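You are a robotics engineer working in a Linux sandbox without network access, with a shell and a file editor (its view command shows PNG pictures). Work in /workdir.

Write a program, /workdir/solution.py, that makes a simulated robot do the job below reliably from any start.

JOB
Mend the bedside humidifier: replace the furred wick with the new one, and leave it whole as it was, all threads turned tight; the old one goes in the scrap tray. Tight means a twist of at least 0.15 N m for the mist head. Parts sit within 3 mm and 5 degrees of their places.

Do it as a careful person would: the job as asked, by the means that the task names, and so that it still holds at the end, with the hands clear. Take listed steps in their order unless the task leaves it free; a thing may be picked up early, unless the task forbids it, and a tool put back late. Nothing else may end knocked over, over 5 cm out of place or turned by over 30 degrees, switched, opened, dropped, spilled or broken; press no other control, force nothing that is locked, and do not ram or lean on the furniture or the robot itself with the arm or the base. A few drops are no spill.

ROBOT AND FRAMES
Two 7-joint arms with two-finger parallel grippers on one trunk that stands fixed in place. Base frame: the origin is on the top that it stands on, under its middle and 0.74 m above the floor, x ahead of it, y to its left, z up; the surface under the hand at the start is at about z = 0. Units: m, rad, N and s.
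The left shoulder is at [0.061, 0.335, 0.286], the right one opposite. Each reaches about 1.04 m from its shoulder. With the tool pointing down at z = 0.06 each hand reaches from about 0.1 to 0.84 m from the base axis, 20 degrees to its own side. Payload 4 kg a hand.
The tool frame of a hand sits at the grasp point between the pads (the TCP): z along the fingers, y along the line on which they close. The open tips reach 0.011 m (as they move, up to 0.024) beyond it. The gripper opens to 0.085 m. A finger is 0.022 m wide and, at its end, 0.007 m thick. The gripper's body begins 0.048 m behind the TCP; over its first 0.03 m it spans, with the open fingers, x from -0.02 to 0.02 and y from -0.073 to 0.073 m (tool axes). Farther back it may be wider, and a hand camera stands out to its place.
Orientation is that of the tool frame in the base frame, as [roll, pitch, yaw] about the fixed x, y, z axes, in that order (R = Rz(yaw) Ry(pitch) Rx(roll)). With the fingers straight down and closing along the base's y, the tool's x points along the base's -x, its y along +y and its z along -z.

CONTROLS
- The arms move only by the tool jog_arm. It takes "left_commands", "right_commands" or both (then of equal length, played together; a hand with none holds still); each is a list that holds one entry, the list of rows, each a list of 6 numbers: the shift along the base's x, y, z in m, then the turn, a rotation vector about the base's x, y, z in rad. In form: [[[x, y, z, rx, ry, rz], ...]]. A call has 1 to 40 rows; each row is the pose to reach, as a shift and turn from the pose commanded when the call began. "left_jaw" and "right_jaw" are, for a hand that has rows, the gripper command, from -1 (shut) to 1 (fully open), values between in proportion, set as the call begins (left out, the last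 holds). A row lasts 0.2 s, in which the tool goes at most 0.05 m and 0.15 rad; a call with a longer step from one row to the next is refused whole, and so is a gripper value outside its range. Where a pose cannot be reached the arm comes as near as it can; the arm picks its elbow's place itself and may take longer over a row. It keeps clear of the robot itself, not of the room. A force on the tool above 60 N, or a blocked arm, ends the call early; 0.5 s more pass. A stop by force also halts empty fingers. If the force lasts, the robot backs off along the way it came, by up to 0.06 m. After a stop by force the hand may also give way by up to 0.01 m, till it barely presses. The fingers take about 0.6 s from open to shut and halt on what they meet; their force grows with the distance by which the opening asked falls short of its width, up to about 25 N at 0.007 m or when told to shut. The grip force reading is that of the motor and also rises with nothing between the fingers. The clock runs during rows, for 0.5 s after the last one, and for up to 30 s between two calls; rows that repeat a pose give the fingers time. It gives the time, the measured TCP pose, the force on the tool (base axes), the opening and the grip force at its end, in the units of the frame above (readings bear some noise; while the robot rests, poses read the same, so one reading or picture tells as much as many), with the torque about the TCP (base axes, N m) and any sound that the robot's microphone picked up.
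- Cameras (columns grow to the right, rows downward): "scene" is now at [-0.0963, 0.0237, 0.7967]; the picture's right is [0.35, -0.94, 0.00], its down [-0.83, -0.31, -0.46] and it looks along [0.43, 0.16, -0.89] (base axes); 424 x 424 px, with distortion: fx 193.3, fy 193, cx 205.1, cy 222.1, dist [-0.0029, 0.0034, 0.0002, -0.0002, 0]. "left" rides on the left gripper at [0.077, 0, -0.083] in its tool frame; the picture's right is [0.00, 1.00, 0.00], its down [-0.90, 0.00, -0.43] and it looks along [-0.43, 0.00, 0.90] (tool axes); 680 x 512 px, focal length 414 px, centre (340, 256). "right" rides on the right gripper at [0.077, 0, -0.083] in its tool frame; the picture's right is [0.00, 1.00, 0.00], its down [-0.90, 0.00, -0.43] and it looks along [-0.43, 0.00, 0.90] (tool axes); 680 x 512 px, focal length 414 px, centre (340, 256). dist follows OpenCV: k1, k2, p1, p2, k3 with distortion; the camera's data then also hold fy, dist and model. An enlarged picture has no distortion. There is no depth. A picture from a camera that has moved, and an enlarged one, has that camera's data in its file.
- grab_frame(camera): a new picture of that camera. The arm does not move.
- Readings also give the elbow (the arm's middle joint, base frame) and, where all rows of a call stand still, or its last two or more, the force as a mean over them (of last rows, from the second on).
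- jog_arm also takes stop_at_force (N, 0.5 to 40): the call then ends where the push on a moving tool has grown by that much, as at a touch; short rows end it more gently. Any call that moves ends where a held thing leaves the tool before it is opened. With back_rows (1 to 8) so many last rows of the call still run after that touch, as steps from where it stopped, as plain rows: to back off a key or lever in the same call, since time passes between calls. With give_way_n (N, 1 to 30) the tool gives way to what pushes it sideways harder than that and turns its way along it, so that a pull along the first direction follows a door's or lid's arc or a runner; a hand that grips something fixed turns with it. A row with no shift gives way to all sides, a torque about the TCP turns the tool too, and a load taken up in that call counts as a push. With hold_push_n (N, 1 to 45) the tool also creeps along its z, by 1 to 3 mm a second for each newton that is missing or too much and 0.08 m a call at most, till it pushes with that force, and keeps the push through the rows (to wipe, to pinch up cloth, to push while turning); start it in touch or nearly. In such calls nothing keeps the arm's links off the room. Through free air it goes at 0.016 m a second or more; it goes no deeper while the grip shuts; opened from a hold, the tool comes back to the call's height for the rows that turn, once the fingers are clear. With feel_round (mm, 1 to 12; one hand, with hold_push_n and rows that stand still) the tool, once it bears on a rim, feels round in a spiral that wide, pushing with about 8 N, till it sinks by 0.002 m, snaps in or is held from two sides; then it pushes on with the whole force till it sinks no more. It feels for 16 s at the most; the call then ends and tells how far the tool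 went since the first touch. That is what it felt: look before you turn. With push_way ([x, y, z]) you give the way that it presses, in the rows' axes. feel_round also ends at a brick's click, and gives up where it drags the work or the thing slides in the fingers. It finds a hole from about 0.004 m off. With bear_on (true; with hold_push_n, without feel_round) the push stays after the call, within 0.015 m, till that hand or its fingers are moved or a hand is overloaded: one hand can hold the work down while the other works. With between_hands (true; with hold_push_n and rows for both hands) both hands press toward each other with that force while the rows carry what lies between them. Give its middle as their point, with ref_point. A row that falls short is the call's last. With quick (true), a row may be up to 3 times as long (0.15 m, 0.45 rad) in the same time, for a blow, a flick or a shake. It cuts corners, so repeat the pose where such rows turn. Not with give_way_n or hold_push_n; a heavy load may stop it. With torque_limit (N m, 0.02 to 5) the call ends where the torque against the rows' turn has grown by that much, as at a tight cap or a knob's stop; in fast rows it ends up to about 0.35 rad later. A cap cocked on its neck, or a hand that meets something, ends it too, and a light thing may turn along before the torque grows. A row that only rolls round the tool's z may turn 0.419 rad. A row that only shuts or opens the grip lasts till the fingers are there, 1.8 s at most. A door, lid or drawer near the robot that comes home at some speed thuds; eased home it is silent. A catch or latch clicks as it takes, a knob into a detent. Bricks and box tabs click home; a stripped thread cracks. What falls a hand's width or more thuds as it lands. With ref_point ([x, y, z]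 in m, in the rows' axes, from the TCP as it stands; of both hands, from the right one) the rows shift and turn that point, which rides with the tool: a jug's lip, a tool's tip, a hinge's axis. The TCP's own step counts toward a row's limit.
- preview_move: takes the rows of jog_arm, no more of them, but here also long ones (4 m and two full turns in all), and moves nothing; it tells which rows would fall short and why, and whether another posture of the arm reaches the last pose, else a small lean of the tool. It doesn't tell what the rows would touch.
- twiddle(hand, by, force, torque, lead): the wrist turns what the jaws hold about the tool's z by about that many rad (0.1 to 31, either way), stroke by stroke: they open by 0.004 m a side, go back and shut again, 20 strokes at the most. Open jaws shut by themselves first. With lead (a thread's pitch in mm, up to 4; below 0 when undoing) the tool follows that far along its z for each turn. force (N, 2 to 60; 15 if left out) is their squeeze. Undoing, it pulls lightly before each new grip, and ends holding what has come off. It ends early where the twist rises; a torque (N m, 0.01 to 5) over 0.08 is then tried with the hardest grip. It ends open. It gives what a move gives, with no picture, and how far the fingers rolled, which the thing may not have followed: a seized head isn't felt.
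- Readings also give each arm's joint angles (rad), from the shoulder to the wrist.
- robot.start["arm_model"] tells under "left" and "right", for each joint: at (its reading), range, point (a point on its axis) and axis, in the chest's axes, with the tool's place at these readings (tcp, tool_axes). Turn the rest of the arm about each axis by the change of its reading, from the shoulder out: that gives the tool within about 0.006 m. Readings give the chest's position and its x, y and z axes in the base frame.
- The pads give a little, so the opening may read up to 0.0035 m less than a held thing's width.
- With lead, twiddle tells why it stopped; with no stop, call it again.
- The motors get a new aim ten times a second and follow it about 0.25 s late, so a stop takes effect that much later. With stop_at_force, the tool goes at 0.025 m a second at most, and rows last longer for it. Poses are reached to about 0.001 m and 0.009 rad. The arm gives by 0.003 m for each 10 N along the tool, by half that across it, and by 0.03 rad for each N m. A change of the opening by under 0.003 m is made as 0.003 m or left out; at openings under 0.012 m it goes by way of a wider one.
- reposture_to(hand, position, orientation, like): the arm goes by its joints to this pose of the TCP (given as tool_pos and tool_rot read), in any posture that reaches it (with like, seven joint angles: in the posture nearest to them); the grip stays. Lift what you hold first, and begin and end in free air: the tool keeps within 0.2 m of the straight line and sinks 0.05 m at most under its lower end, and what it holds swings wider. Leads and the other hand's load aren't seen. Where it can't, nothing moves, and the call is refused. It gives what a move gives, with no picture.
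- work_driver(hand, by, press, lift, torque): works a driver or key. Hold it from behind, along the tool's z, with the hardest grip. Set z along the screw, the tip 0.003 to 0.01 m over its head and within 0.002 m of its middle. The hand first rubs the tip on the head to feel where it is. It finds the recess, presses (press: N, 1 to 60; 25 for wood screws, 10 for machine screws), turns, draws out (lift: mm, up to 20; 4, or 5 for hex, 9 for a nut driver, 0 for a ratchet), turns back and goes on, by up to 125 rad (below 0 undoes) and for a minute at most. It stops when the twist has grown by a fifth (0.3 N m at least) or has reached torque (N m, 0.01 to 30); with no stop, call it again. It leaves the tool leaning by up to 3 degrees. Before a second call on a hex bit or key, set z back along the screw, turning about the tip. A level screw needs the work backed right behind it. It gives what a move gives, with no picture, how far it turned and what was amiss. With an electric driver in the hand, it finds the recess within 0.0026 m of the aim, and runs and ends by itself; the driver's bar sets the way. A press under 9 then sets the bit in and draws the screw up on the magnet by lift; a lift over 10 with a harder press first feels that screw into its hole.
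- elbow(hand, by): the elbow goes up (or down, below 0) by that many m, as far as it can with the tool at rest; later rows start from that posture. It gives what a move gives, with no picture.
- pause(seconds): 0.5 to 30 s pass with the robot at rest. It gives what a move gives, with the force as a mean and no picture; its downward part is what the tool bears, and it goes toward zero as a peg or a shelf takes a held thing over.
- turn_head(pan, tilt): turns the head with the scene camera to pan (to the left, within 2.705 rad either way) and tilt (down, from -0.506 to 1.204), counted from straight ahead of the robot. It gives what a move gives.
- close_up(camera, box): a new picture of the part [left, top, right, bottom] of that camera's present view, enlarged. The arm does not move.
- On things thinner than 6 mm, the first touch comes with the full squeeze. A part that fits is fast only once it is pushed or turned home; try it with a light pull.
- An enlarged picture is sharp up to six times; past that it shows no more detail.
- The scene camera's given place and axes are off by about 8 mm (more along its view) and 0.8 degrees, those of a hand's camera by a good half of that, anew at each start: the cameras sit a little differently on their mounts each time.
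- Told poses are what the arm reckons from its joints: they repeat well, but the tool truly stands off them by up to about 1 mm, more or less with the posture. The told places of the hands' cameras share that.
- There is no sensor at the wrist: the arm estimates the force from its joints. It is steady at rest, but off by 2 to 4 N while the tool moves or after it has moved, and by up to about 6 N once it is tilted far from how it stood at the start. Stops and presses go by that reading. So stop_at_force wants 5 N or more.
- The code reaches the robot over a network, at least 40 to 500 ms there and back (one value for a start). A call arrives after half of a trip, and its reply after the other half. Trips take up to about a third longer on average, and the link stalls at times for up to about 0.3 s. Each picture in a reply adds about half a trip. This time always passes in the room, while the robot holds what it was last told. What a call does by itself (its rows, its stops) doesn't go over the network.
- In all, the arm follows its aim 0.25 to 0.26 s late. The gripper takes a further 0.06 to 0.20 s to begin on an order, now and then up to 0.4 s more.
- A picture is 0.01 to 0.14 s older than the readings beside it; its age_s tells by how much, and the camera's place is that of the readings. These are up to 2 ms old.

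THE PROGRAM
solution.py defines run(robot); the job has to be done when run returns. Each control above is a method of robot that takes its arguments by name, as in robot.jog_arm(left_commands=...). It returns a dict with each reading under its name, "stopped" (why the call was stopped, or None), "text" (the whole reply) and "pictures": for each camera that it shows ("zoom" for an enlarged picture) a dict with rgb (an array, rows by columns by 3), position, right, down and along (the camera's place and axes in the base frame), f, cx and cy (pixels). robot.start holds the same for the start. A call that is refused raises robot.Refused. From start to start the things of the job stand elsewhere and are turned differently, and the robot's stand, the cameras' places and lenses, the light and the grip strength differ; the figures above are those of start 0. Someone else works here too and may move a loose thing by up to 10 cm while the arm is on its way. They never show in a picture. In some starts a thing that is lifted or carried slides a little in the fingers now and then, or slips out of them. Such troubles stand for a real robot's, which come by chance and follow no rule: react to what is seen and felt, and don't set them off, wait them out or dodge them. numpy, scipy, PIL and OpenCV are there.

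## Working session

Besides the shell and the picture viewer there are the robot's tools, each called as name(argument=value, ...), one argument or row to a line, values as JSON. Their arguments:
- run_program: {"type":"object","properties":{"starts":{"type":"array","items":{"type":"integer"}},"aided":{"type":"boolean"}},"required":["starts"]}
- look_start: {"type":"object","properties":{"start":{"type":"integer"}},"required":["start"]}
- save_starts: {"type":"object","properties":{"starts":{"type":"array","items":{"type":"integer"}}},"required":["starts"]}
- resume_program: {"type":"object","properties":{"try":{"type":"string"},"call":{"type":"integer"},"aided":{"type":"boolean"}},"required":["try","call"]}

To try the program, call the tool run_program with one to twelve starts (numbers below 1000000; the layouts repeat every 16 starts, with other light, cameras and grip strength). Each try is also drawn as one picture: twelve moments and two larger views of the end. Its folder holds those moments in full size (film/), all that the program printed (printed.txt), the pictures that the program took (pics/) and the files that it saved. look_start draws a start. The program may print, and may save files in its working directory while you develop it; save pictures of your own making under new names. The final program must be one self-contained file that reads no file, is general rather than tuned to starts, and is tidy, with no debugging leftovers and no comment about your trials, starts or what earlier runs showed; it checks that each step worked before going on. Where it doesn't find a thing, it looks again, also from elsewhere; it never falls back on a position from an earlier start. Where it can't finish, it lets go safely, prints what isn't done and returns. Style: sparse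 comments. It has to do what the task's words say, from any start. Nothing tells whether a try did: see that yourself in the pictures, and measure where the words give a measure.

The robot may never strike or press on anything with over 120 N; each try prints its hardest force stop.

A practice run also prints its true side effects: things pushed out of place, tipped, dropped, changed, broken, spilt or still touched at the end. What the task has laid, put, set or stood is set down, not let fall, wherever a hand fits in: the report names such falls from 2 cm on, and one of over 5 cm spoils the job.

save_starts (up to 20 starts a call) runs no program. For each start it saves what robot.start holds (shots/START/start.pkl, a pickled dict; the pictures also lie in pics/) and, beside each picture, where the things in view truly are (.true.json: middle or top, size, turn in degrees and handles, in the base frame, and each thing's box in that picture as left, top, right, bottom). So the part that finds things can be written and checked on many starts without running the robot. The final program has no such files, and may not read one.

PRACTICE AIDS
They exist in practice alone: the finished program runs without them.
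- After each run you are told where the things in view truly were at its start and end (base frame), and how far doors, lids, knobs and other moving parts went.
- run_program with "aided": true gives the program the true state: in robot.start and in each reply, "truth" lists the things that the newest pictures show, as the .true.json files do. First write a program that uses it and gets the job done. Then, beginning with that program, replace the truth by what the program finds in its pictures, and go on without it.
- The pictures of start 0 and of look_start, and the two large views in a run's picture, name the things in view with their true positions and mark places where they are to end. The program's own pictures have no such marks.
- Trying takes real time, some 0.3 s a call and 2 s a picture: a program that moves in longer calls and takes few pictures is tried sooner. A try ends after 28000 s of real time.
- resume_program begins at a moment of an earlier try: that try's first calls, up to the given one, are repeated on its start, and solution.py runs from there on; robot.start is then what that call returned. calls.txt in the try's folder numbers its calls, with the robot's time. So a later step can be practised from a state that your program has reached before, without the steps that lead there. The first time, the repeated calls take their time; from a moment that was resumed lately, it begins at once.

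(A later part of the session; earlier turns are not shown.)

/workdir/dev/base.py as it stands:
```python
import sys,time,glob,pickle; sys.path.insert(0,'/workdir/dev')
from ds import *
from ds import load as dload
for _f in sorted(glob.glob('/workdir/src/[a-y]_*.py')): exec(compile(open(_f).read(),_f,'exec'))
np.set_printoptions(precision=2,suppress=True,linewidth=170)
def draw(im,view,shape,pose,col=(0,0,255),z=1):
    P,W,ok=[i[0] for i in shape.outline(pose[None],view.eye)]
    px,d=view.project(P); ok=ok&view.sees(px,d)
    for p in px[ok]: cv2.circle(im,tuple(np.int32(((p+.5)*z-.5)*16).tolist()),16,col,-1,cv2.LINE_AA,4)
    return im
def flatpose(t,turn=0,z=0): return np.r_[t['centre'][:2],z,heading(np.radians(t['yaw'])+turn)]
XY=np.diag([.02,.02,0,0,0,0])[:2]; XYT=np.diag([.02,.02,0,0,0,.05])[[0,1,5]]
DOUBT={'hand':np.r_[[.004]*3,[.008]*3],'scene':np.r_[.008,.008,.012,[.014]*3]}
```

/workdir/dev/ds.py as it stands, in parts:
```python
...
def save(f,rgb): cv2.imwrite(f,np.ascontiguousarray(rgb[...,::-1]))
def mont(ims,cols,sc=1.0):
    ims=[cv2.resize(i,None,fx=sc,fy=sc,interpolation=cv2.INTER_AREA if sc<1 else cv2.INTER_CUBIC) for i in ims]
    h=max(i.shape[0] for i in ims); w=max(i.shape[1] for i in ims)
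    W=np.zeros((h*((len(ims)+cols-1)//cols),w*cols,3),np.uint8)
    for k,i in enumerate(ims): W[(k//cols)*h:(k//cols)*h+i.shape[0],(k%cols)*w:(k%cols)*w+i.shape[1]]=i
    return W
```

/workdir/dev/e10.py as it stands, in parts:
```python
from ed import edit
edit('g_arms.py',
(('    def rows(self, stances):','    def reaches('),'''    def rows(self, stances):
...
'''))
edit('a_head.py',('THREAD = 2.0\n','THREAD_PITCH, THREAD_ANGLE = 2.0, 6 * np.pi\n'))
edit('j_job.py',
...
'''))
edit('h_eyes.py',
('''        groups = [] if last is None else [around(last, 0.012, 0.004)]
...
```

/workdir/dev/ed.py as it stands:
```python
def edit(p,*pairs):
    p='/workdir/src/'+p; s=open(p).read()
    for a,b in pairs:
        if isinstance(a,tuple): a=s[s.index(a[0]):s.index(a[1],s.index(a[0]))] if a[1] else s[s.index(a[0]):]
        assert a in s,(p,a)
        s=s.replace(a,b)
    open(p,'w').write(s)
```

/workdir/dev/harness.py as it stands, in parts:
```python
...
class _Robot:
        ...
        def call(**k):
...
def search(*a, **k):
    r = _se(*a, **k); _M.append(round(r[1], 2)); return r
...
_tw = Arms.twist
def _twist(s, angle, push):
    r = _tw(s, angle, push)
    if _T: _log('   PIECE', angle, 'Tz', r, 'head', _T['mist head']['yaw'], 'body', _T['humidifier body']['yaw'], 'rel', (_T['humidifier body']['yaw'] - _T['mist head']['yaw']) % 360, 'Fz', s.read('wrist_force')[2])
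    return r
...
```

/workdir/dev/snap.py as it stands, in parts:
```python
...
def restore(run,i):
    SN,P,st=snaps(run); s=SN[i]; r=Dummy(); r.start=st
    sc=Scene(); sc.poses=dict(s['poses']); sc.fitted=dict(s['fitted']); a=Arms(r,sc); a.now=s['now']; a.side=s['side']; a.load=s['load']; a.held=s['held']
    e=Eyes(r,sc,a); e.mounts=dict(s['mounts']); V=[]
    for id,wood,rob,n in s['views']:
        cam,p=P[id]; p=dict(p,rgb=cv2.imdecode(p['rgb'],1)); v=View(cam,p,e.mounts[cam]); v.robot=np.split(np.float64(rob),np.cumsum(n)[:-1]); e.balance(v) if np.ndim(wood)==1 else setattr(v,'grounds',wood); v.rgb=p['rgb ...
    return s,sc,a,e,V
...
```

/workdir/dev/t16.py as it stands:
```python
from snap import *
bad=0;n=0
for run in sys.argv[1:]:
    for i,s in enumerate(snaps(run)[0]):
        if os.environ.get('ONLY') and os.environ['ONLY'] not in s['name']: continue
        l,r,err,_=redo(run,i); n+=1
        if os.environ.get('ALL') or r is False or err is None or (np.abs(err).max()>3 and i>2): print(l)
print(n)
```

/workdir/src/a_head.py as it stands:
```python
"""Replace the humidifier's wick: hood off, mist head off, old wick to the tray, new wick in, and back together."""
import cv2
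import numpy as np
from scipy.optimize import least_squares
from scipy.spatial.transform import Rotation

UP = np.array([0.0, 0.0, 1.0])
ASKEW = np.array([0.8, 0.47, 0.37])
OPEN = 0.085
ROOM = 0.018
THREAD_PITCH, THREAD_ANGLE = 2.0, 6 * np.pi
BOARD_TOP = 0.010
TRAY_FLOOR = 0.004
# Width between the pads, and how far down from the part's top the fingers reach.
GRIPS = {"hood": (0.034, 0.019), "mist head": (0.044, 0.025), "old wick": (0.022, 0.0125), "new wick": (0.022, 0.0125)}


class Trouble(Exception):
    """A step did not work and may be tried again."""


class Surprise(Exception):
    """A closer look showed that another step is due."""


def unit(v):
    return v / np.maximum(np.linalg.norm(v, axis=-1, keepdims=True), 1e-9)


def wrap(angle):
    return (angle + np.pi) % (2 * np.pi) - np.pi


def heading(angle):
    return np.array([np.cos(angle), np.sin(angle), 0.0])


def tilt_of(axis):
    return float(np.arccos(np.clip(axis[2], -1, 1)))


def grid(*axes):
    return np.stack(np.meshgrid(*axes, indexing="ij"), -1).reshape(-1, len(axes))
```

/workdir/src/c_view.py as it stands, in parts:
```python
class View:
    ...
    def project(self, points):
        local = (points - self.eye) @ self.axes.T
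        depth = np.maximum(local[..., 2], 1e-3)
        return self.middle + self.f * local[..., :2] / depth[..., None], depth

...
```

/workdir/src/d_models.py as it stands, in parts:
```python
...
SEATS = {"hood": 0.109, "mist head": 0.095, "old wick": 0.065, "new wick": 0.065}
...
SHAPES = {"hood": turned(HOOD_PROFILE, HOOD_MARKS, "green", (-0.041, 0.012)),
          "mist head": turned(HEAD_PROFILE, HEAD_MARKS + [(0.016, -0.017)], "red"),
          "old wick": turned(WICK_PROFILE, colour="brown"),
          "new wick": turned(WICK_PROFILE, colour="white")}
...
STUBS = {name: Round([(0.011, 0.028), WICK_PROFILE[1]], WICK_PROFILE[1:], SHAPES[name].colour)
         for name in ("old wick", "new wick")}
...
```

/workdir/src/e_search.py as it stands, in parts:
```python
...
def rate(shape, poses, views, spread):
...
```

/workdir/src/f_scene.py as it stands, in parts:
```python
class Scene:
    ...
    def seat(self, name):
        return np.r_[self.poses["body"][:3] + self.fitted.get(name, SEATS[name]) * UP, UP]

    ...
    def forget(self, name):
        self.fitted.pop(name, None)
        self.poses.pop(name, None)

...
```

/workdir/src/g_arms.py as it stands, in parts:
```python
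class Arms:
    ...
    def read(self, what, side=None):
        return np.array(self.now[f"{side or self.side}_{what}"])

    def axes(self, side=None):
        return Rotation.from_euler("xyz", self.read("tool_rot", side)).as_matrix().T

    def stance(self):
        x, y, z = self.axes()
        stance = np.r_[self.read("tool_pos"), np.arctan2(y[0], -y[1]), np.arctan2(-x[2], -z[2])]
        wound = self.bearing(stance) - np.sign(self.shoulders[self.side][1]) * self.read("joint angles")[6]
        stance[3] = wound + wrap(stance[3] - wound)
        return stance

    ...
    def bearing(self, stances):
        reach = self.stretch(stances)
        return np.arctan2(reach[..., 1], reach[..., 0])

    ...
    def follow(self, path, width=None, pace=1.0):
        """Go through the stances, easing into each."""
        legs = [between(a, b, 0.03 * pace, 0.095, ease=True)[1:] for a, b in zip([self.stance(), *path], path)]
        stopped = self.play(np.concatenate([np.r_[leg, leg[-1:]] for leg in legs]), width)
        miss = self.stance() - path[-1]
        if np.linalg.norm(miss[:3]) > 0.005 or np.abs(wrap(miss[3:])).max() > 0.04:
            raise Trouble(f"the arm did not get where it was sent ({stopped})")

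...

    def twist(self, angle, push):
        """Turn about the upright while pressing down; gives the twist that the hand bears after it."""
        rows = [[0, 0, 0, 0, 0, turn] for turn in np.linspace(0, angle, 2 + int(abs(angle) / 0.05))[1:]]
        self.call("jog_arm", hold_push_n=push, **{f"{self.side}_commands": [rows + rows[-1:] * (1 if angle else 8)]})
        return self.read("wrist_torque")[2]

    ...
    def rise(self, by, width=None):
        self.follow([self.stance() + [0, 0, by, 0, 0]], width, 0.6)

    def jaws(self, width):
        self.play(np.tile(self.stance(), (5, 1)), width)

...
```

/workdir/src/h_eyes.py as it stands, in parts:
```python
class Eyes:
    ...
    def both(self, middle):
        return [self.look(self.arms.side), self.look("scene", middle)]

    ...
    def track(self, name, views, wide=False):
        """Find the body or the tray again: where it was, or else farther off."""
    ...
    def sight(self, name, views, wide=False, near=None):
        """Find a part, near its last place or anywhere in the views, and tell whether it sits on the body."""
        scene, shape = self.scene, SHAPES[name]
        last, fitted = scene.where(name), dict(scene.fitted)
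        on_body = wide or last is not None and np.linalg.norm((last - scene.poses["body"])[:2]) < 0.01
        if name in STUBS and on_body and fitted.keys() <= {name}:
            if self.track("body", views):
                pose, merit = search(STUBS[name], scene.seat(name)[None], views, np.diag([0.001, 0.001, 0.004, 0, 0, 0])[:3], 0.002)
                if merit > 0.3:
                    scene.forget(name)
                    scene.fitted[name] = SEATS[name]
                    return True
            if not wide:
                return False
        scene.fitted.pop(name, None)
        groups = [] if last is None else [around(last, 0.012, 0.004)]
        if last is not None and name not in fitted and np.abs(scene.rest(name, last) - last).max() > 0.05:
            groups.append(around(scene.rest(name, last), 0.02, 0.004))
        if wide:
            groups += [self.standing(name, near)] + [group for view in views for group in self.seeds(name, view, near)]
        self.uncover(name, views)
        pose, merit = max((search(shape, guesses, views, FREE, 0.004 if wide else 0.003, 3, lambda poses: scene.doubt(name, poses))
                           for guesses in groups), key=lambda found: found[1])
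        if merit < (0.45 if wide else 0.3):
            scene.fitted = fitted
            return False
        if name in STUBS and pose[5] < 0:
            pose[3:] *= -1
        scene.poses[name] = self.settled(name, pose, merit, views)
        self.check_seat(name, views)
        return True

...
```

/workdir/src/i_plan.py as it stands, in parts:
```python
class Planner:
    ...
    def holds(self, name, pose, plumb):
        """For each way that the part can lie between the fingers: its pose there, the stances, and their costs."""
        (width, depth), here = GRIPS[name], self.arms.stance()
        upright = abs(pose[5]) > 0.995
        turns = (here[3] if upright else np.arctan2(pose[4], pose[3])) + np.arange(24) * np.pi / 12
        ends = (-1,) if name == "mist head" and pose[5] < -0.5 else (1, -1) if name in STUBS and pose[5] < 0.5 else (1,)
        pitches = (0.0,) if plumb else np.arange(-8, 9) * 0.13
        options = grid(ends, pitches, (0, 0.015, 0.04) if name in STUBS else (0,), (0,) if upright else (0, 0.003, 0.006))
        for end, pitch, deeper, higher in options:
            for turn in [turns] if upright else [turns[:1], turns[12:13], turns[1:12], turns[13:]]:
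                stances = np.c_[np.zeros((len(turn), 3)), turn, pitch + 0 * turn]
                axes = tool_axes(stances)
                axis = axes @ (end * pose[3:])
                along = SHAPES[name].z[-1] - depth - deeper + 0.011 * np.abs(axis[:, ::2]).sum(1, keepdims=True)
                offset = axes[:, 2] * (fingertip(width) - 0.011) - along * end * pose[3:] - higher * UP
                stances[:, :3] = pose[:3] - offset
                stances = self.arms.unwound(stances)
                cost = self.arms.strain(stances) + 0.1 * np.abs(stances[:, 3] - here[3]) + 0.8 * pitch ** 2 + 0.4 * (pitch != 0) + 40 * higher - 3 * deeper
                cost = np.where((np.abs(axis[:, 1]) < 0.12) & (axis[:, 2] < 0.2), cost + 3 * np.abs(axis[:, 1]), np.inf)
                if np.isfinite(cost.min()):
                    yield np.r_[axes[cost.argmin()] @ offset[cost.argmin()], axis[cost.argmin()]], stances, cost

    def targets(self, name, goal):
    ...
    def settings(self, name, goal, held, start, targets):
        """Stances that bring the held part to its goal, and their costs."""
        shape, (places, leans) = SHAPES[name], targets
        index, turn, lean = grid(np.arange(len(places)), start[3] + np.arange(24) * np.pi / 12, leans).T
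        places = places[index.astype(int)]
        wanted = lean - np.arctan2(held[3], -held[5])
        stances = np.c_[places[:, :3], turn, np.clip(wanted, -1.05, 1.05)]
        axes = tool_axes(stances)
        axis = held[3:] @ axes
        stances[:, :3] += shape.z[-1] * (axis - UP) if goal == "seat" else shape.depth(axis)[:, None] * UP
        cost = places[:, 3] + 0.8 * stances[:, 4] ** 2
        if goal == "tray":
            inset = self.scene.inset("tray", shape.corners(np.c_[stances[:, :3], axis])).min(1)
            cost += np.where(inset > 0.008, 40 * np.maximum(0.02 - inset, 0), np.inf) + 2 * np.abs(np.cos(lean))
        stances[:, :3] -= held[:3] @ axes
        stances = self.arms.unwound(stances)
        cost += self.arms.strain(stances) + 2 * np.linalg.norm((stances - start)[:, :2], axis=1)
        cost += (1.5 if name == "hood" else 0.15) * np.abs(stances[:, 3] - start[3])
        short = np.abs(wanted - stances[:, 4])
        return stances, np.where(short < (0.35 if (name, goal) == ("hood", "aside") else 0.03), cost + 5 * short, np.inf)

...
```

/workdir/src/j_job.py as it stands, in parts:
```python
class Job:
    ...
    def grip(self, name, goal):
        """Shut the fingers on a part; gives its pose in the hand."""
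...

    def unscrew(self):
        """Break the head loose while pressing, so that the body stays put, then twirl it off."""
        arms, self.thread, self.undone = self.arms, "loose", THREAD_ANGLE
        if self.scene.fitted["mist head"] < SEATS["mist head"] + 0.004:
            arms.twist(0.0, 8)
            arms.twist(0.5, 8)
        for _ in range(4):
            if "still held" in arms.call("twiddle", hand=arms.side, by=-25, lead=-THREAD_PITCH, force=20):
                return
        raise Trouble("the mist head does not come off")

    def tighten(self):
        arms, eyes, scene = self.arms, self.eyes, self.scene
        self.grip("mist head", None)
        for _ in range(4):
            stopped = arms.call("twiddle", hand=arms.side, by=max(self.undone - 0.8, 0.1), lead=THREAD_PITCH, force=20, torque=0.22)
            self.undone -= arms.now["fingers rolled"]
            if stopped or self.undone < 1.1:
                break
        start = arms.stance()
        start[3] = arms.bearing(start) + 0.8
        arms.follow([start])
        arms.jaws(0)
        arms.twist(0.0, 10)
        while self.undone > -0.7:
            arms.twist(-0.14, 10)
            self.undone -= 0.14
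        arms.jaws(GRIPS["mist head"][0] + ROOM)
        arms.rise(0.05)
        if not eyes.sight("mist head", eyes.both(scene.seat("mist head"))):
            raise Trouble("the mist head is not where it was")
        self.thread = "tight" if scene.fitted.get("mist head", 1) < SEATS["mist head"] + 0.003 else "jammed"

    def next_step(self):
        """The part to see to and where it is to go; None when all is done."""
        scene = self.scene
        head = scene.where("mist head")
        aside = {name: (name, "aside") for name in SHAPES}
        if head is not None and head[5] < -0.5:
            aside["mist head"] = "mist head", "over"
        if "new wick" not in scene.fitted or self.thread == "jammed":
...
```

```bash
cd /workdir; for s in 0 15 4 6 8 9; do echo "== $s"; awk '/TIGHTEN/{f=1} f&&/REST|twid|PIECE|TWIST/' runs/016_start$s/log.txt | awk '/PIECE/{printf "[%s h%s b%s r%s F%s] ", $5,$7,$9,$11,$13; next} /twid/{print $1,$2,$6,$7,$NF; next} {print}' | sed 's/\.0\b//g'; done
```

```text
== 0
 338.8    REST rel 184 body -131
414.5 #140 {by: 18.05, 14.661
443.7 #141 {by: 3.39, 3.386
[0.05 h91 b-131 r138 F10.1] [0.1 h83 b-131 r146 F12.7] [0.01 h75 b-131 r154 F8.1] [0.17 h67 b-131 r162 F10.9] [0.06 h59 b-131 r170 F9.2] [0.08 h51 b-131 r178 F12.3] [0.12 h43 b-131 r186 F9.7] [0.42 h35 b-131 r194 F9.3] [0.28 h28 b-135 r197 F5.9] [0.35 h21 b-141 r198 F12.2] [0.47 h14 b-147 r199 F6.9] [0.54 h9 b-153 r198 F6.3]  471.4 TWIST [0.339, 0.162, 0.105] -162 -153
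== 15
 299    REST rel 143 body -107
377.1 #139 {by: 18.05, 16.755
398.1 #140 {by: 1.29, 1.292
[0.01 h156 b-108 r96 F11] [0.2 h148 b-108 r104 F10.5] [-0.13 h140 b-108 r112 F11.4] [0.08 h132 b-108 r120 F9.5] [-0.27 h124 b-108 r128 F9.9] [0.01 h116 b-108 r136 F9.8] [0.01 h108 b-108 r144 F12.1] [0.26 h100 b-108 r152 F8.8] [0.38 h95 b-109 r156 F6.2] [0.29 h95 b-109 r156 F8.3] [0.21 h95 b-109 r156 F10.3] [0.33 h93 b-111 r156 F7.3]  432.2 TWIST [0.328, 0.324, 0.105] -204 -111
== 4
 323.4    REST rel 124 body -104
400.4 #139 {by: 18.05, 16.93
421.4 #140 {by: 1.12, 1.117
[0.03 h175 b-105 r80 F9.1] [0 h167 b-105 r88 F12] [0.04 h159 b-105 r96 F10.6] [-0.03 h151 b-105 r104 F9.9] [0.05 h143 b-105 r112 F9.9] [-0.02 h135 b-105 r120 F10.5] [0.09 h127 b-105 r128 F11.2] [0.4 h120 b-105 r135 F10.5] [0.26 h119 b-105 r136 F10] [0.27 h114 b-109 r137 F10.9] [0.32 h107 b-114 r139 F8.3] [0.33 h99 b-121 r140 F7]  453.7 TWIST [0.265, 0.04, 0.105] -220 -121
== 6
 344    REST rel 351 body -86
419.8 #139 {by: 18.05, 15.882
444 #140 {by: 2.17, 2.164
[-0.03 h-33 b-86 r307 F9.8] [-0.07 h-41 b-86 r315 F11.7] [-0.02 h-49 b-86 r323 F12.2] [0 h-57 b-86 r331 F10.5] [-0.08 h-65 b-86 r339 F14.6] [-0.13 h-73 b-86 r347 F9.6] [0.02 h-81 b-86 r355 F10.9] [0.11 h-85 b-86 r359 F8.7] [-0.02 h-85 b-86 r359 F7.5] [0.38 h-87 b-86 r1 F9] [0.4 h-90 b-86 r4 F6.7] [0.21 h-91 b-86 r5 F7.8]  478.6 TWIST [0.398, -0.04, 0.105] 5 -86
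== 8
 355.7    REST rel 312 body -74
437.7 #137 {by: 18.05, 15.01
462.6 #138 {by: 3.04, 3.037
[-0.24 h19 b-74 r267 F10.5] [-0.1 h11 b-74 r275 F9.5] [-0.19 h3 b-74 r283 F10.8] [-0.29 h-5 b-74 r291 F9.6] [-0.07 h-13 b-74 r299 F10.2] [-0.11 h-21 b-74 r307 F10.9] [-0.36 h-29 b-74 r315 F13] [0.24 h-36 b-74 r322 F10.3] [0.12 h-38 b-74 r324 F10.3] [0.07 h-38 b-74 r324 F6.1] [0.07 h-43 b-77 r326 F10.5] [0.04 h-50 b-83 r327 F6.9]  496.1 TWIST [0.26, 0.039, 0.105] -33 -83
== 9
 328.3    REST rel 165 body -46
403.5 #144 {by: 18.05, 16.232
425.5 #145 {by: 1.82, 1.815
[-0.06 h-167 b-46 r121 F9.7] [-0.11 h-175 b-46 r129 F8.6] [-0.05 h177 b-46 r137 F10.1] [-0.02 h169 b-46 r145 F10.7] [-0.08 h161 b-46 r153 F8.5] [-0.13 h153 b-46 r161 F9.2] [-0.13 h145 b-46 r169 F7.7] [0.12 h137 b-48 r175 F9.5] [0.06 h130 b-51 r179 F7.5] [0.08 h122 b-58 r180 F8.8] [0.31 h115 b-64 r181 F9.5] [-0.07 h107 b-71 r182 F12.3]  459.1 TWIST [0.387, -0.012, 0.105] -178 -71
```

```bash
cd /workdir; grep -n "old wick\|TROUBLE\|track body" runs/016_start3/log.txt | cut -c1-200 | head -24
```

```text
7:  20.7  [0] track body () [] True [0.76] err [-7.6  4.1]  0.3s
65: 225.5 CARRY old wick tray right
66: 225.5  grasps old wick tray right 21 2.98 az/pitch [138.6  59.6] held [38.4 -0.  35.4] 9.5s
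67: 225.5  grasps old wick tray right 21 2.98 az/pitch [138.6  59.6] held [38.4 -0.  35.4] 8.8s
71: 251.5  [11] track body () [] False [0.35, 0.35] err [-0.9 -0.9]  0.4s
72: 251.5  [10] sight old wick () [] False [0.35, 0.35] err [-0.9 -0.9  0. ] tilt 0/0 fitted 0.4s
73: 251.5  [13] track body () [] False [0.35, 0.35] err [-0.9 -0.9]  0.3s
74: 251.5  [12] sight old wick () ['wide', 'near'] False [0.35, 0.35, 0.21] err [-0.9 -0.9  0. ] tilt 0/0 fitted 0.9s
75: 251.5 TROUBLE carry the old wick is not where it was
82: 268.2  [14] track body () [] True [0.83] err [-0.5 -1.1]  0.0s
83: 268.2  [16] track body () [] True [0.83] err [-0.5 -1.1]  0.0s
84: 268.2  [15] sight old wick () ['wide'] True [0.83, 0.52] err [-0.5 -1.1  0. ] tilt 0/0 fitted 0.0s
85: 268.2 CARRY old wick tray right
86: 268.2  grasps old wick tray right 30 3.19 az/pitch [136.5  59.6] held [38.4  0.  35.4] 11.2s
87: 268.2  grasps old wick tray right 30 3.19 az/pitch [136.5  59.6] held [38.4  0.  35.4] 11.7s
93: 304.8  [18] track body () [] False [0.39, 0.39] err [-0.5 -1.1]  0.4s
94: 304.8  [17] sight old wick () [] False [0.39, 0.39] err [-0.5 -1.1  0. ] tilt 0/0 fitted 0.4s
95: 304.8  [20] track body () [] False [0.39, 0.39] err [-0.5 -1.1]  0.2s
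96: 304.8  [19] sight old wick () ['wide', 'near'] False [0.39, 0.39, 0.19] err [-0.5 -1.1  0. ] tilt 0/0 fitted 0.9s
97: 304.8 TROUBLE carry the old wick is not where it was
104: 320.8  [21] track body () [] True [0.83] err [-0.4 -1.1]  0.0s
105: 320.8  [23] track body () [] True [0.83] err [-0.4 -1.1]  0.0s
106: 320.8  [22] sight old wick () ['wide'] True [0.83, 0.52] err [-0.4 -1.1  0. ] tilt 0/0 fitted 0.0s
107: 320.8 CARRY old wick tray right
```

```bash
cd /workdir; for s in 6 15; do awk '/TIGHTEN/{f=1} f&&/hold_push/' runs/016_start$s/log.txt | cut -c30-130 | sed -n '1p;6,12p'; done; grep -v "placings\|grasps" runs/016_start5/log.txt | awk '/CARRY mist head seat/{f=1} f' | cut -c1-175 | head -60
```

```text
push_n: 10} [398.3 -40.4 119.8] F [-2.8  1.9  9.8] Tz -0.03 w 0.044 g 25.1   
push_n: 10} [398.3 -40.5 119.5] F [-1.8  1.7  9.6] Tz -0.13 w 0.044 g 24.9   
push_n: 10} [398.3 -40.5 119.5] F [-1.8  2.8 10.9] Tz 0.02 w 0.044 g 24.4   
push_n: 10} [398.7 -41.3 118.8] F [-2.4  2.   8.7] Tz 0.11 w 0.044 g 24.7   
push_n: 10} [398.7 -41.6 117.2] F [-0.7  0.4  7.5] Tz -0.02 w 0.0431 g 22.7   
push_n: 10} [398.4 -41.6 116.2] F [-0.1  0.3  9. ] Tz 0.38 w 0.0429 g 21.8   
push_n: 10} [398.4 -41.5 115.1] F [-3.7  0.5  6.7] Tz 0.4 w 0.0431 g 22.9   
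push_n: 10} [398.2 -41.5 113.1] F [-1.9 -0.2  7.8] Tz 0.21 w 0.044 g 24.5   
push_n: 10} [326.5 324.3 117.3] F [-3.5 -1.  11. ] Tz 0.01 w 0.0437 g 23.8   
push_n: 10} [326.5 324.2 117. ] F [-2.3  1.   9.8] Tz 0.01 w 0.0437 g 23.7   
push_n: 10} [326.5 324.2 117. ] F [-4.3  0.5 12.1] Tz 0.01 w 0.0437 g 24.0   
push_n: 10} [326.5 324.2 117. ] F [-3.7  0.3  8.8] Tz 0.26 w 0.0437 g 24.1   
push_n: 10} [327.5 324.1 116.6] F [-0.5 -0.4  6.2] Tz 0.38 w 0.0437 g 23.4   
push_n: 10} [327.3 324.  115.3] F [-0.7  1.1  8.3] Tz 0.29 w 0.044 g 24.1   
push_n: 10} [327.8 323.8 114. ] F [-0.4  0.8 10.3] Tz 0.21 w 0.0431 g 23.2   
push_n: 10} [327.4 324.2 113.6] F [-0.9  0.7  7.3] Tz 0.33 w 0.0428 g 21.9   
 463.5 CARRY mist head seat left
 467.6   #164 jog_ l 10 {left_jaw: 1.0} [ 276.3 -255.9  135. ] F [ 0.8 -1.2 -1. ] Tz -0.11 w 0.0851 g 0.0   
 467.6  [33] sight mist head () [] True [0.73] err [-0.  -0.1  0. ] tilt 0/180  0.2s
 470.9   #169 jog_ l 5 {left_jaw: 0.46} [ 276.2 -255.9  135.1] F [ 0.5 -1.2 -0.9] Tz -0.11 w 0.0625 g 0.1   
 476.5   #170 jog_ l 25 {stop_at_force: 9} [ 276.4 -255.7   40.4] F [ 0.2 -1.4 -0.6] Tz 0.02 w 0.0625 g 0.0   
 478.2   #171 jog_ l 5 {left_jaw: -1.0} [ 276.5 -255.8   40.7] F [ 0.3 -1.5 -0.3] Tz 0.02 w 0.044 g 24.3   
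 478.2 PUT seat left
 481.7   #173 jog_ l 14 {} [279.3 -75.5 162.9] F [ 1.8 -0.5 -0.9] Tz -0.19 w 0.044 g 23.9   
 481.7  [34] in_hand mist head () [] None [0.69] err [-1.2  0.2 -0. ] tilt 1/179  0.2s
 481.7  [35] track body () [] True [0.56] err [0.  0.4]  0.1s
 484.9   #178 jog_ l 16 {stop_at_force: 7} [279.1 -75.5 149.2] F [ 1.1 -1.3 -1. ] Tz -0.12 w 0.044 g 23.1 stopped in row 7 (left hand): the force on the tool changed by as muc
 486.3   #179 jog_ l 14 {stop_at_force: 7} [279.5 -75.8 149.2] F [ 0.1 -1.3  0.7] Tz -0.21 w 0.044 g 24.0 stopped in row 4 (left hand): the force on the tool changed by as muc
 487.4   #180 jog_ l 2 {} [279.7 -75.3 163.2] F [ 1.4 -2.2 -1. ] Tz -0.35 w 0.044 g 23.2   
 488.9   #182 jog_ l 4 {} [279.8 -75.2 162.9] F [ 1.8 -2.  -0.6] Tz -0.34 w 0.044 g 23.4   
 488.9  [36] in_hand mist head () [] None [0.71] err [-0.5 -0.4 -0.2] tilt 1/179  0.2s
 488.9  [37] track body () [] True [0.59] err [0.1 0.5]  0.1s
 491.9   #187 jog_ l 17 {stop_at_force: 7} [279.1 -75.2 149.2] F [ 0.2 -3.   1. ] Tz -0.1 w 0.044 g 23.3 stopped in row 7 (left hand): the force on the tool changed by as much
 493.4   #188 jog_ l 15 {stop_at_force: 7} [279.5 -75.5 149.1] F [ 0.6 -0.9  0. ] Tz -0.15 w 0.044 g 23.4 stopped in row 4 (left hand): the force on the tool changed by as muc
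 494.4   #189 jog_ l 2 {} [279.2 -74.9 163.1] F [ 1.  -1.  -1.8] Tz -0.4 w 0.044 g 23.9   
 495.6   #191 jog_ l 2 {} [279.  -74.8 162.8] F [ 1.1 -0.8 -1.8] Tz -0.4 w 0.044 g 23.6   
 495.6  [38] in_hand mist head () [] None [0.64] err [-0.2 -0.3 -0.2] tilt 1/179  0.2s
 495.6  [39] track body () [] True [0.6] err [0.  0.3]  0.1s
 498.7   #196 jog_ l 16 {stop_at_force: 7} [279.3 -76.1 148.9] F [ 1.4 -2.4 -0.8] Tz -0.04 w 0.044 g 23.4 stopped in row 7 (left hand): the force on the tool changed by as muc
 500.1   #197 jog_ l 13 {stop_at_force: 7} [279.7 -75.1 148.9] F [ 0.8 -1.   0.5] Tz -0.05 w 0.044 g 23.5 stopped in row 4 (left hand): the force on the tool changed by as muc
 501.2   #198 jog_ l 2 {} [279.8 -74.7 162.8] F [-0.3 -0.4 -2.4] Tz -0.31 w 0.044 g 24.0   
 502.7   #200 jog_ l 4 {} [279.4 -74.6 163.3] F [-0.3 -2.2 -2.2] Tz -0.28 w 0.044 g 23.9   
 502.7  [40] in_hand mist head () [] None [0.66] err [-0.8 -0.4  0.7] tilt 1/179  0.2s
 502.7  [41] track body () [] True [0.59] err [-0.   0.4]  0.1s
 505.8   #205 jog_ l 16 {stop_at_force: 7} [278.5 -75.2 148.9] F [ 0.5 -1.3  1.1] Tz 0.01 w 0.044 g 24.0 stopped in row 7 (left hand): the force on the tool changed by as much
 507.3   #206 jog_ l 14 {stop_at_force: 7} [279.9 -74.6 149.1] F [ 1.7 -2.6  0.1] Tz -0.02 w 0.044 g 24.4 stopped in row 5 (left hand): the force on the tool changed by as muc
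 508.3   #207 jog_ l 2 {} [279.7 -73.7 162.4] F [ 0.9 -2.4 -0.9] Tz -0.27 w 0.044 g 24.3   
 508.3 TROUBLE put the mist head does not go down
 508.3 TROUBLE carry the mist head does not go down
 508.3 BACK_OFF left
 508.3 PUT aside left
 511.0   MOVED mist head [114. -45. -21.  30.   0.]
 511.0   #209 jog_ l 9 {} [ 393.3 -118.9  141. ] F [-0.2 -1.9  0.5] Tz -0.07 w 0.044 g 23.8   
 511.0  [42] in_hand mist head () [] None [0.68] err [-0.3 -0.9  0.7] tilt 1/179  0.2s
 518.3   MOVED mist head [   2.   -2. -100.    0.    1.]
 518.3   #214 jog_ l 28 {stop_at_force: 7} [ 394.7 -120.1   40.6] F [ 0.8 -0.8 -0.3] Tz 0.04 w 0.044 g 23.4 stopped in row 28 (left hand): the force on the tool changed by as 
 519.9   #215 jog_ l 5 {left_jaw: 0.46} [ 394.8 -120.1   40.5] F [ 0.8 -1.2 -0.6] Tz 0.03 w 0.062 g 0.0   
 521.9   #216 jog_ l 7 {} [ 394.4 -119.7  135.2] F [-0.3 -0.4 -1.5] Tz -0.36 w 0.062 g 0.0   
 521.9  [43] sight mist head () [] True [0.7] err [-0.8  0.3  0. ] tilt 0/180  0.2s
 521.9 SURVEY left
 530.1   #220 jog_ l 34 {left_jaw: 1.0} [299.7 559.7 400. ] F [ 1.2 -0.9 -0.9] Tz -0.22 w 0.0847 g 0.0   
 530.1  [44] track body () [] True [0.72] err [0.2 0.2]  0.0s
 530.1  [46] track body () [] True [0.72] err [0.2 0.2]  0.0s
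 530.1  [45] sight new wick () ['wide'] True [0.72, 0.49] err [-0.8  0.2  0. ] tilt 0/0 fitted 0.0s
 530.1 CARRY mist head seat left
 538.7   #223 jog_ l 34 {left_jaw: 1.0} [ 395.4 -119.8  134.4] F [ 0.6 -2.5  0.1] Tz -0.01 w 0.0847 g 0.1   
 538.7  [47] sight mist head () [] True [0.71] err [-0.8  0.2  0. ] tilt 0/180  0.3s
 541.9   #228 jog_ l 5 {left_jaw: 0.46} [ 395.3 -120.   134.7] F [ 0.6 -2.6  0. ] Tz 0.0 w 0.062 g 0.1   
 547.5   #229 jog_ l 25 {stop_at_force: 9} [ 395.6 -121.4   41.1] F [ 1.9 -0.6  0.8] Tz 0.01 w 0.062 g 0.1   
 549.1   #230 jog_ l 5 {left_jaw: -1.0} [ 395.6 -121.4   41.2] F [ 1.5 -3.5 -0.4] Tz -0.14 w 0.044 g 23.8   
 549.1 PUT seat left
 552.2   #232 jog_ l 12 {} [278.5 -75.4 162.6] F [ 1.9 -1.7 -1.5] Tz -0.08 w 0.044 g 23.8   
 552.2  [48] in_hand mist head () [] None [0.64] err [-1.1 -0.3 -0.4] tilt 0/180  0.2s
 552.2  [49] track body () [] True [0.59] err [0.1 0.2]  0.1s
 555.3   #237 jog_ l 16 {stop_at_force: 7} [280.6 -76.4 149.2] F [ 0.6 -1.1  1. ] Tz -0.03 w 0.044 g 23.9 stopped in row 7 (left hand): the force on the tool changed by as muc
 556.8   #238 jog_ l 14 {stop_at_force: 7} [279.4 -75.7 149.1] F [ 0.4 -3.1  1. ] Tz -0.12 w 0.044 g 23.4 stopped in row 4 (left hand): the force on the tool changed by as muc
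```

```bash
cd /workdir; M=2 C=2 Z=0.8 python dev/snap.py 016_start3:11
```

```text
016_start3[11] track body () [] False [0.35, 0.35] err [-0.9 -0.9] tilt 0/0  0.5s
```

View /workdir/v/a.png

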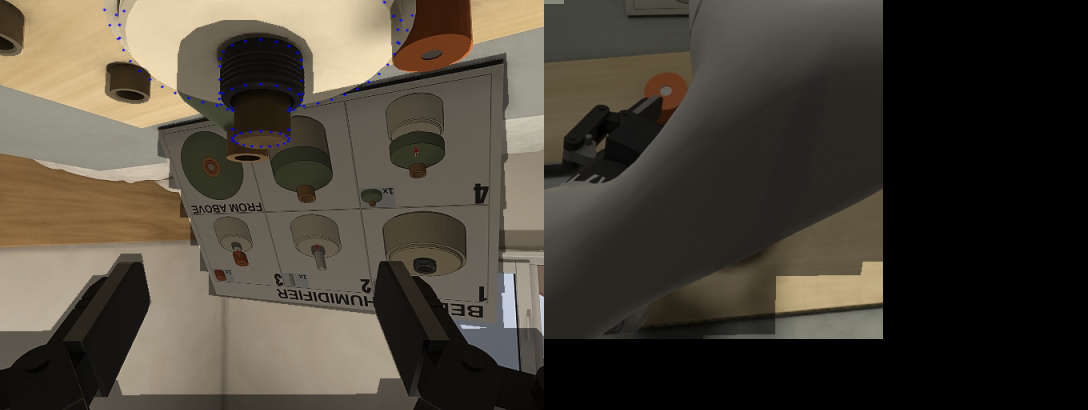

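```bash
cd /workdir; grep -v "placings\|grasps" runs/016_start5/log.txt | awk '/CARRY mist head seat/{exit} 1' | grep "mist head\|hood\|TROUBLE\|MOVED\|left the\|FIND" | cut -c1-165; C=4 Z=0.5 python dev/snap.py 016_start5:33
```

```text
  45.6 CARRY hood aside left
  49.4  [4] sight hood () [] True [0.72] err [-0.2  0.  -0. ] tilt 0/0 fitted 0.2s
  59.8   #33 jog_ l 14 {} [273.3 -73.3 226.6] F [ 0.9 -1.9 -0.6] Tz -0.21 w 0.0 g 18.1 stopped in row 5 (left hand): the held thing left the tool; the comman  
  59.8 TROUBLE put the hood slipped out
  59.8 TROUBLE carry the hood slipped out
  66.7  [6] sight mist head () ['wide'] False [0.01, 0.0, -0.06] err [ 1.7 -0.4  0. ] tilt 0/0 fitted 0.8s
  66.7 FIND hood left
  66.7  [7] sight hood () ['wide'] True [0.58, 0.21, 0.15] err [-8.6  1.   7.7] tilt 6/0  2.2s
  66.7 CARRY hood aside left
  77.5  [8] sight hood () [] True [0.73, -0.36] err [-0.9 -0.3  0.4] tilt 0/0 fitted 0.5s
  81.4  [9] sight hood () [] True [0.7] err [-0.7 -0.3  0.2] tilt 0/0 fitted 0.3s
  94.1  [10] in_hand hood () [] None [0.56] err [ 0.  -0.2  0.8] tilt 0/0  0.2s
 104.1  [11] sight hood () [] True [0.6] err [-0.7 -0.2  0. ] tilt 0/0  0.3s
 104.1 CARRY mist head aside left
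 107.8  [12] sight mist head () [] True [0.87] err [-0.3  0.1  0.1] tilt 0/0 fitted 0.2s
 209.7   MOVED humidifier body [ 8.  1.  0. 17.  0.]
 276.7   MOVED humidifier body [ 0. -2.  0.  9.  0.]
 278.8   #77 jog_ l 11 {} [ 380.  -114.7  165.6] F [-1.  -2.3 -1.2] Tz -0.19 w 0.0053 g 3.1 stopped in row 7 (left hand): the held thing left the tool; the comman  
 278.8 TROUBLE put the mist head slipped out
 278.8 TROUBLE carry the mist head slipped out
 287.4 FIND mist head left
 287.4  [16] sight mist head () ['wide'] True [0.87, 0.75, -0.15] err [-0.4  0.3  0. ] tilt 180/180  0.9s
 287.4 CARRY mist head over left
 308.0  [17] sight mist head () [] True [0.79] err [-0.2  0.5  0. ] tilt 180/180  0.2s
 330.6  [18] in_hand mist head () [] None [0.76] err [-2.2  0.7 -1.3] tilt 91/90  0.2s
 341.5  [19] sight mist head () [] True [0.76] err [-2.6  1.2  0. ] tilt 90/90  0.2s
 341.5 CARRY mist head aside left
 349.2  [20] sight mist head () [] True [0.76] err [-2.6  1.5  0. ] tilt 90/90  0.2s
 368.2  [21] in_hand mist head () [] None [0.74] err [-0.2 -0.7 -0.6] tilt 1/179  0.2s
 379.0  [22] sight mist head () [] True [0.67] err [0.2 0.1 0. ] tilt 0/180  0.3s
016_start5[33] sight mist head () [] True [0.73] err [-0.  -0.1  0. ] tilt 0/180  0.3s
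```

View /workdir/v/a.png

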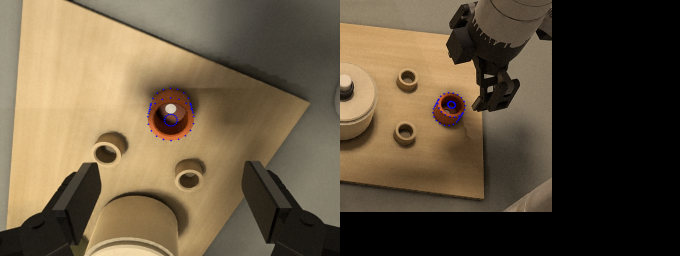

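```bash
cd /workdir; grep -A7 "UNSCREW" runs/016_start5/log.txt | cut -c1-175; for s in 0 15 3 4 6 8 9; do echo "-- $s"; grep "MOVED\|preview" runs/016_start$s/log.txt | cut -c1-120 | head -4;  done
```

```text
 116.3 UNSCREW left
 116.3    REST rel 0.0 body -115.0
 118.7   #72 jog_ l 9 {hold_push_n: 8} [270.6 -74.5 118.4] F [-1.9  2.   8.5] Tz -0.07 w 0.0436 g 23.6   
 118.7    PIECE 0.0 Tz -0.07 head -115.0 body -115.0 rel 0.0 Fz 8.5
 121.7   #73 jog_ l 12 {hold_push_n: 8} [270.5 -74.9 118.5] F [-2.   0.2  7.6] Tz -0.19 w 0.0436 g 23.5   
 121.7    PIECE 0.5 Tz -0.19 head -87.0 body -115.0 rel 332.0 Fz 7.6
 209.7   MOVED humidifier body [ 8.  1.  0. 17.  0.]
 209.7   #74 twid l 0 {by: -25, lead: -2.0, force: 20} [280.9 -68.5 131.1] F [ 1.7 -0.2 -1.5] Tz -0.19 w 0.0649 g 0.0  -14.12 
-- 0
 462.3   MOVED humidifier body [ 0.  1.  0. -4.  0.]
 462.3   MOVED new wick [ 1.  0.  0. -4.  0.]
 463.8   MOVED humidifier body [ 0. -1.  0. -6.  0.]
 463.8   MOVED new wick [ 0.  0.  0. -6.  0.]
-- 15
-- 3
 225.5   preview right hand would fall short: row 6, 7 (row 6: the arm would meet the other arm; short by 0.021 m and 0.
 225.5   preview right hand would fall short: row 11, 12, 13, 14 (row 11: the arm would meet the other arm; short by 0.0
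 268.2   preview right hand would fall short: row 7, 9, 10, 11, 12, 13 (row 7: joint 6 at its end (1 is at the shoulder)
 268.2   preview right hand would fall short: row 12, 13, 14, 15 (row 12: the arm would meet the other arm; short by 0.0
-- 4
 447.6   MOVED humidifier body [-1.  1.  0. -4.  0.]
 447.6   MOVED new wick [-1.  0.  0. -3.  0.]
 449.0   MOVED humidifier body [ 1.  0.  0. -5.  0.]
 449.0   MOVED new wick [ 1.  1.  0. -5.  0.]
-- 6
-- 8
 490.4   MOVED humidifier body [ 0.  1.  0. -3.  0.]
 491.9   MOVED humidifier body [ 1.  0.  0. -6.  0.]
 491.9   MOVED new wick [ 1.  0.  0. -6.  0.]
-- 9
 451.5   MOVED humidifier body [ 0. -1.  0. -3.  0.]
 451.5   MOVED new wick [ 0.  0.  0. -4.  0.]
 452.9   MOVED humidifier body [ 0. -1.  0. -7.  0.]
 452.9   MOVED new wick [ 1. -1.  0. -6.  0.]
```

```bash
cd /workdir; grep -A14 "UNSCREW" runs/016_start5/log.txt | tail -7 | cut -c1-195; git status 2>/dev/null | head -2; grep -n "def tighten" -A26 src/j_job.py
```

```text
 276.7   MOVED humidifier body [ 0. -2.  0.  9.  0.]
 276.7   #75 twid l 0 {by: -25, lead: -2.0, force: 20} [279.1 -72.5 145.3] F [ 0.3 -2.3 -0.4] Tz -0.21 w 0.0429 g 22.9 it has come off its thread and is still held -12.985 
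 276.7 PUT aside left
 276.7  placings 10 0.84 [ 394.2 -119.9   40.8] az/pitch [-54.7   0. ] 0.1s
 278.8   #77 jog_ l 11 {} [ 380.  -114.7  165.6] F [-1.  -2.3 -1.2] Tz -0.19 w 0.0053 g 3.1 stopped in row 7 (left hand): the held thing left the tool; the comman  
 278.8 TROUBLE put the mist head slipped out
 278.8 TROUBLE carry the mist head slipped out
158:    def tighten(self):
159-        arms, eyes, scene = self.arms, self.eyes, self.scene
160-        self.grip("mist head", None)
161-        for _ in range(4):
162-            stopped = arms.call("twiddle", hand=arms.side, by=max(self.undone - 0.8, 0.1), lead=THREAD_PITCH, force=20, torque=0.22)
163-            self.undone -= arms.now["fingers rolled"]
164-            if stopped or self.undone < 1.1:
165-                break
166-        start = arms.stance()
167-        start[3] = arms.bearing(start) + 0.8
168-        arms.follow([start])
169-        arms.jaws(0)
170-        arms.twist(0.0, 10)
171-        while self.undone > -0.7:
172-            arms.twist(-0.14, 10)
173-            self.undone -= 0.14
174-        arms.jaws(GRIPS["mist head"][0] + ROOM)
175-        arms.rise(0.05)
176-        if not eyes.sight("mist head", eyes.both(scene.seat("mist head"))):
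177-            raise Trouble("the mist head is not where it was")
178-        self.thread = "tight" if scene.fitted.get("mist head", 1) < SEATS["mist head"] + 0.003 else "jammed"
179-
180-    def next_step(self):
181-        """The part to see to and where it is to go; None when all is done."""
182-        scene = self.scene
183-        head = scene.where("mist head")
184-        aside = {name: (name, "aside") for name in SHAPES}
```

```bash
cd /workdir/dev; cat > e12.py <<'E'
from ed import edit
edit('i_plan.py',
('''                    yield np.r_[axes[cost.argmin()] @ offset[cost.argmin()], axis[cost.argmin()]], stances, cost
''','''                    best = cost.argmin()
                    yield np.r_[axes[best] @ offset[best], axis[best] * (1 if name in STUBS else end)], stances, cost
'''),
('wanted = lean - np.arctan2(held[3], -held[5])','wanted = wrap(lean - np.arctan2(held[3], -held[5]))'))
edit('h_eyes.py',
(('            if self.track("body", views):\n                pose, merit = search(STUBS','            if not wide:'),'''            self.track("body", views)
            pose, merit = search(STUBS[name], scene.seat(name)[None], views, SEATED, 0.002)
            if merit > 0.3:
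                scene.forget(name)
                scene.fitted[name] = SEATS[name]
                return True
'''),
('''        if name in STUBS and pose[5] < 0:
            pose[3:] *= -1
''','''        flipped = np.r_[pose[:3], -pose[3:]]
        if name in STUBS and pose[5] < 0 or name == "mist head" and rate(shape, flipped[None], views, 0.0005)[0] > merit + 0.04:
            pose = flipped
'''))
edit('e_search.py',('FINE = ','SEATED = np.diag([0.001, 0.001, 0.004, 0, 0, 0])[:3]\nFINE = '))
edit('j_job.py',
(('    def unscrew(self):','    def next_step('),'''    def unscrew(self):
        """Break the head loose while pressing, so that the body stays put, then twirl it off."""
        arms, self.thread, self.undone = self.arms, "loose", THREAD_ANGLE
        start = arms.read("tool_pos")
        if self.scene.fitted["mist head"] < SEATS["mist head"] + 0.004:
            arms.twist(0.0)
            arms.twist(0.5)
        for _ in range(4):
            if "still held" in arms.call("twiddle", hand=arms.side, by=-25, lead=-THREAD_PITCH, force=20):
                return
            if np.linalg.norm(arms.read("tool_pos") - start - 0.004 * UP) > 0.005:
                raise Trouble("the fingers crept off the mist head")
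        raise Trouble("the mist head does not come off")

    def tighten(self):
        """Twirl the head nearly home, turn it tight, and see that it is down on its seat."""
        arms, eyes, scene = self.arms, self.eyes, self.scene
        self.grip("mist head", None)
        for _ in range(5):
            if self.undone < 1.1:
                break
            stopped = arms.call("twiddle", hand=arms.side, by=min(self.undone - 0.8, 25), lead=THREAD_PITCH, force=20, torque=0.22)
            self.undone = 0.0 if "rose to the torque" in stopped else self.undone - arms.now["fingers rolled"]
        twist = self.turn_home()
        arms.jaws(GRIPS["mist head"][0] + ROOM)
        arms.rise(0.05)
        if not eyes.sight("mist head", eyes.both(scene.seat("mist head"))):
            raise Trouble("the mist head is not where it was")
        if twist < TIGHT:
            self.undone = 2 * THREAD_ANGLE
            raise Trouble("the mist head is not tight yet")
        self.thread = "tight" if scene.fitted.get("mist head", 1) < SEATS["mist head"] + 0.003 else "jammed"

    def turn_home(self):
        """The last part of the turn, in small steps while pressing; gives the twist reached."""
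        arms = self.arms
        start = arms.stance()
        start[3] = arms.bearing(start) + 0.8
        arms.follow([start], GRIPS["mist head"][0] + ROOM)
        arms.jaws(0)
        step, self.undone = np.clip(self.undone - 0.1, 0, 1) / 5, 0.0
        slack = np.mean([arms.twist(0.0)] + [arms.twist(-step) for _ in range(5)])
        arms.twist(-0.25)
        twists = [arms.twist(-0.12) - slack for _ in range(3)]
        while len(twists) < 6 and np.mean(twists) < 1.4 * TIGHT:
            twists.append(arms.twist(-0.1) - slack)
        return max(np.mean(twists), np.mean(twists[-3:]))

'''))
edit('g_arms.py',('def twist(self, angle, push):','def twist(self, angle):'),('hold_push_n=push','hold_push_n=9'))
edit('a_head.py',('BOARD_TOP = ','TIGHT = 0.15\nBOARD_TOP = '))
E
python e12.py; cd ..; sed -i 's/def _twist(s, angle, push)/def _twist(s, angle)/; s/_tw(s, angle, push)/_tw(s, angle)/' dev/harness.py; ./build.sh dev; python dev/snap.py 016_start5:16,17,19,20,22,33,43,12 016_start3:10,17;  ONLY="head" python dev/t16.py 016_start0 016_start15 016_start4 016_start6 016_start8 016_start9
```

```text
1578 solution.py
016_start5[16] sight mist head () ['wide'] True [0.87, 0.75, -0.15, -0.4] err [-0.4  0.3  0. ] tilt 180/180  1.0s
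016_start5[17] sight mist head () [] True [0.79] err [-0.2  0.5  0. ] tilt 180/180  0.3s
016_start5[19] sight mist head () [] True [0.76] err [-2.6  1.2  0. ] tilt 90/90  0.2s
016_start5[20] sight mist head () [] True [0.76] err [-2.6  1.5  0. ] tilt 90/90  0.2s
016_start5[22] sight mist head () [] True [0.67] err [0.1 0.  0. ] tilt 180/180  0.3s
016_start5[33] sight mist head () [] True [0.73] err [-0.  -0.2  0. ] tilt 180/180  0.2s
016_start5[43] sight mist head () [] True [0.7] err [-0.8  0.2  0. ] tilt 180/180  0.2s
016_start5[12] sight mist head () [] True [0.87] err [-0.3  0.1  0.1] tilt 0/0 fitted 0.2s
016_start3[10] sight old wick () [] True [0.64, 0.35, 0.35] err [-0.9 -0.9  0. ] tilt 0/0 fitted 0.5s
016_start3[17] sight old wick () [] True [0.65, 0.39, 0.39] err [-0.5 -1.1  0. ] tilt 0/0 fitted 0.5s
48
```

```bash
cd /workdir; cat > dev/t17.py <<'E'
from snap import *
ims=[]
for i in (19,20):
    s,sc,a,e,V=restore('016_start5',i); p0=sc.poses['mist head'].copy(); e.sight('mist head',V); p=sc.poses['mist head']; sh=SHAPES['mist head']
    print(p0[3:],p[3:],s['truth']['mist head'])
    for q in (p,np.r_[p[:3],-p[3:]]): print([ (round(rate(sh,q[None],[v],0.0005)[0],2)) for v in V], rate(sh,q[None],V,0.0005))
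    for v in V:
        im=v.rgb.copy(); px=v.project(p[:3])[0].astype(int); z=cv2.resize(im,None,fx=2,fy=2); draw(z,v,sh,p,z=2)
        z=cv2.copyMakeBorder(z,150,150,150,150,0); ims.append(z[2*px[1]:2*px[1]+300,2*px[0]:2*px[0]+300])
save('v/a.png',mont(ims,4,0.9))
E
python dev/t17.py
```

```text
[-0.85  0.52 -0.  ] [-0.85  0.52  0.  ] {'name': 'mist head', 'centre': [0.378, -0.27, 0.032], 'size': [0.044, 0.044, 0.034], 'yaw': 58.0, 'tilt': 90, 'foot_top_z': [0.001, 0.063]}
[np.float64(0.76), np.float64(-0.3)] [0.76]
[np.float64(0.77), np.float64(-0.3)] [0.77]
[-0.85  0.52  0.  ] [-0.86  0.52  0.  ] {'name': 'mist head', 'centre': [0.378, -0.27, 0.032], 'size': [0.044, 0.044, 0.034], 'yaw': 58.0, 'tilt': 90, 'foot_top_z': [0.001, 0.063]}
[np.float64(0.76), np.float64(-0.3)] [0.76]
[np.float64(0.76), np.float64(-0.3)] [0.76]
```

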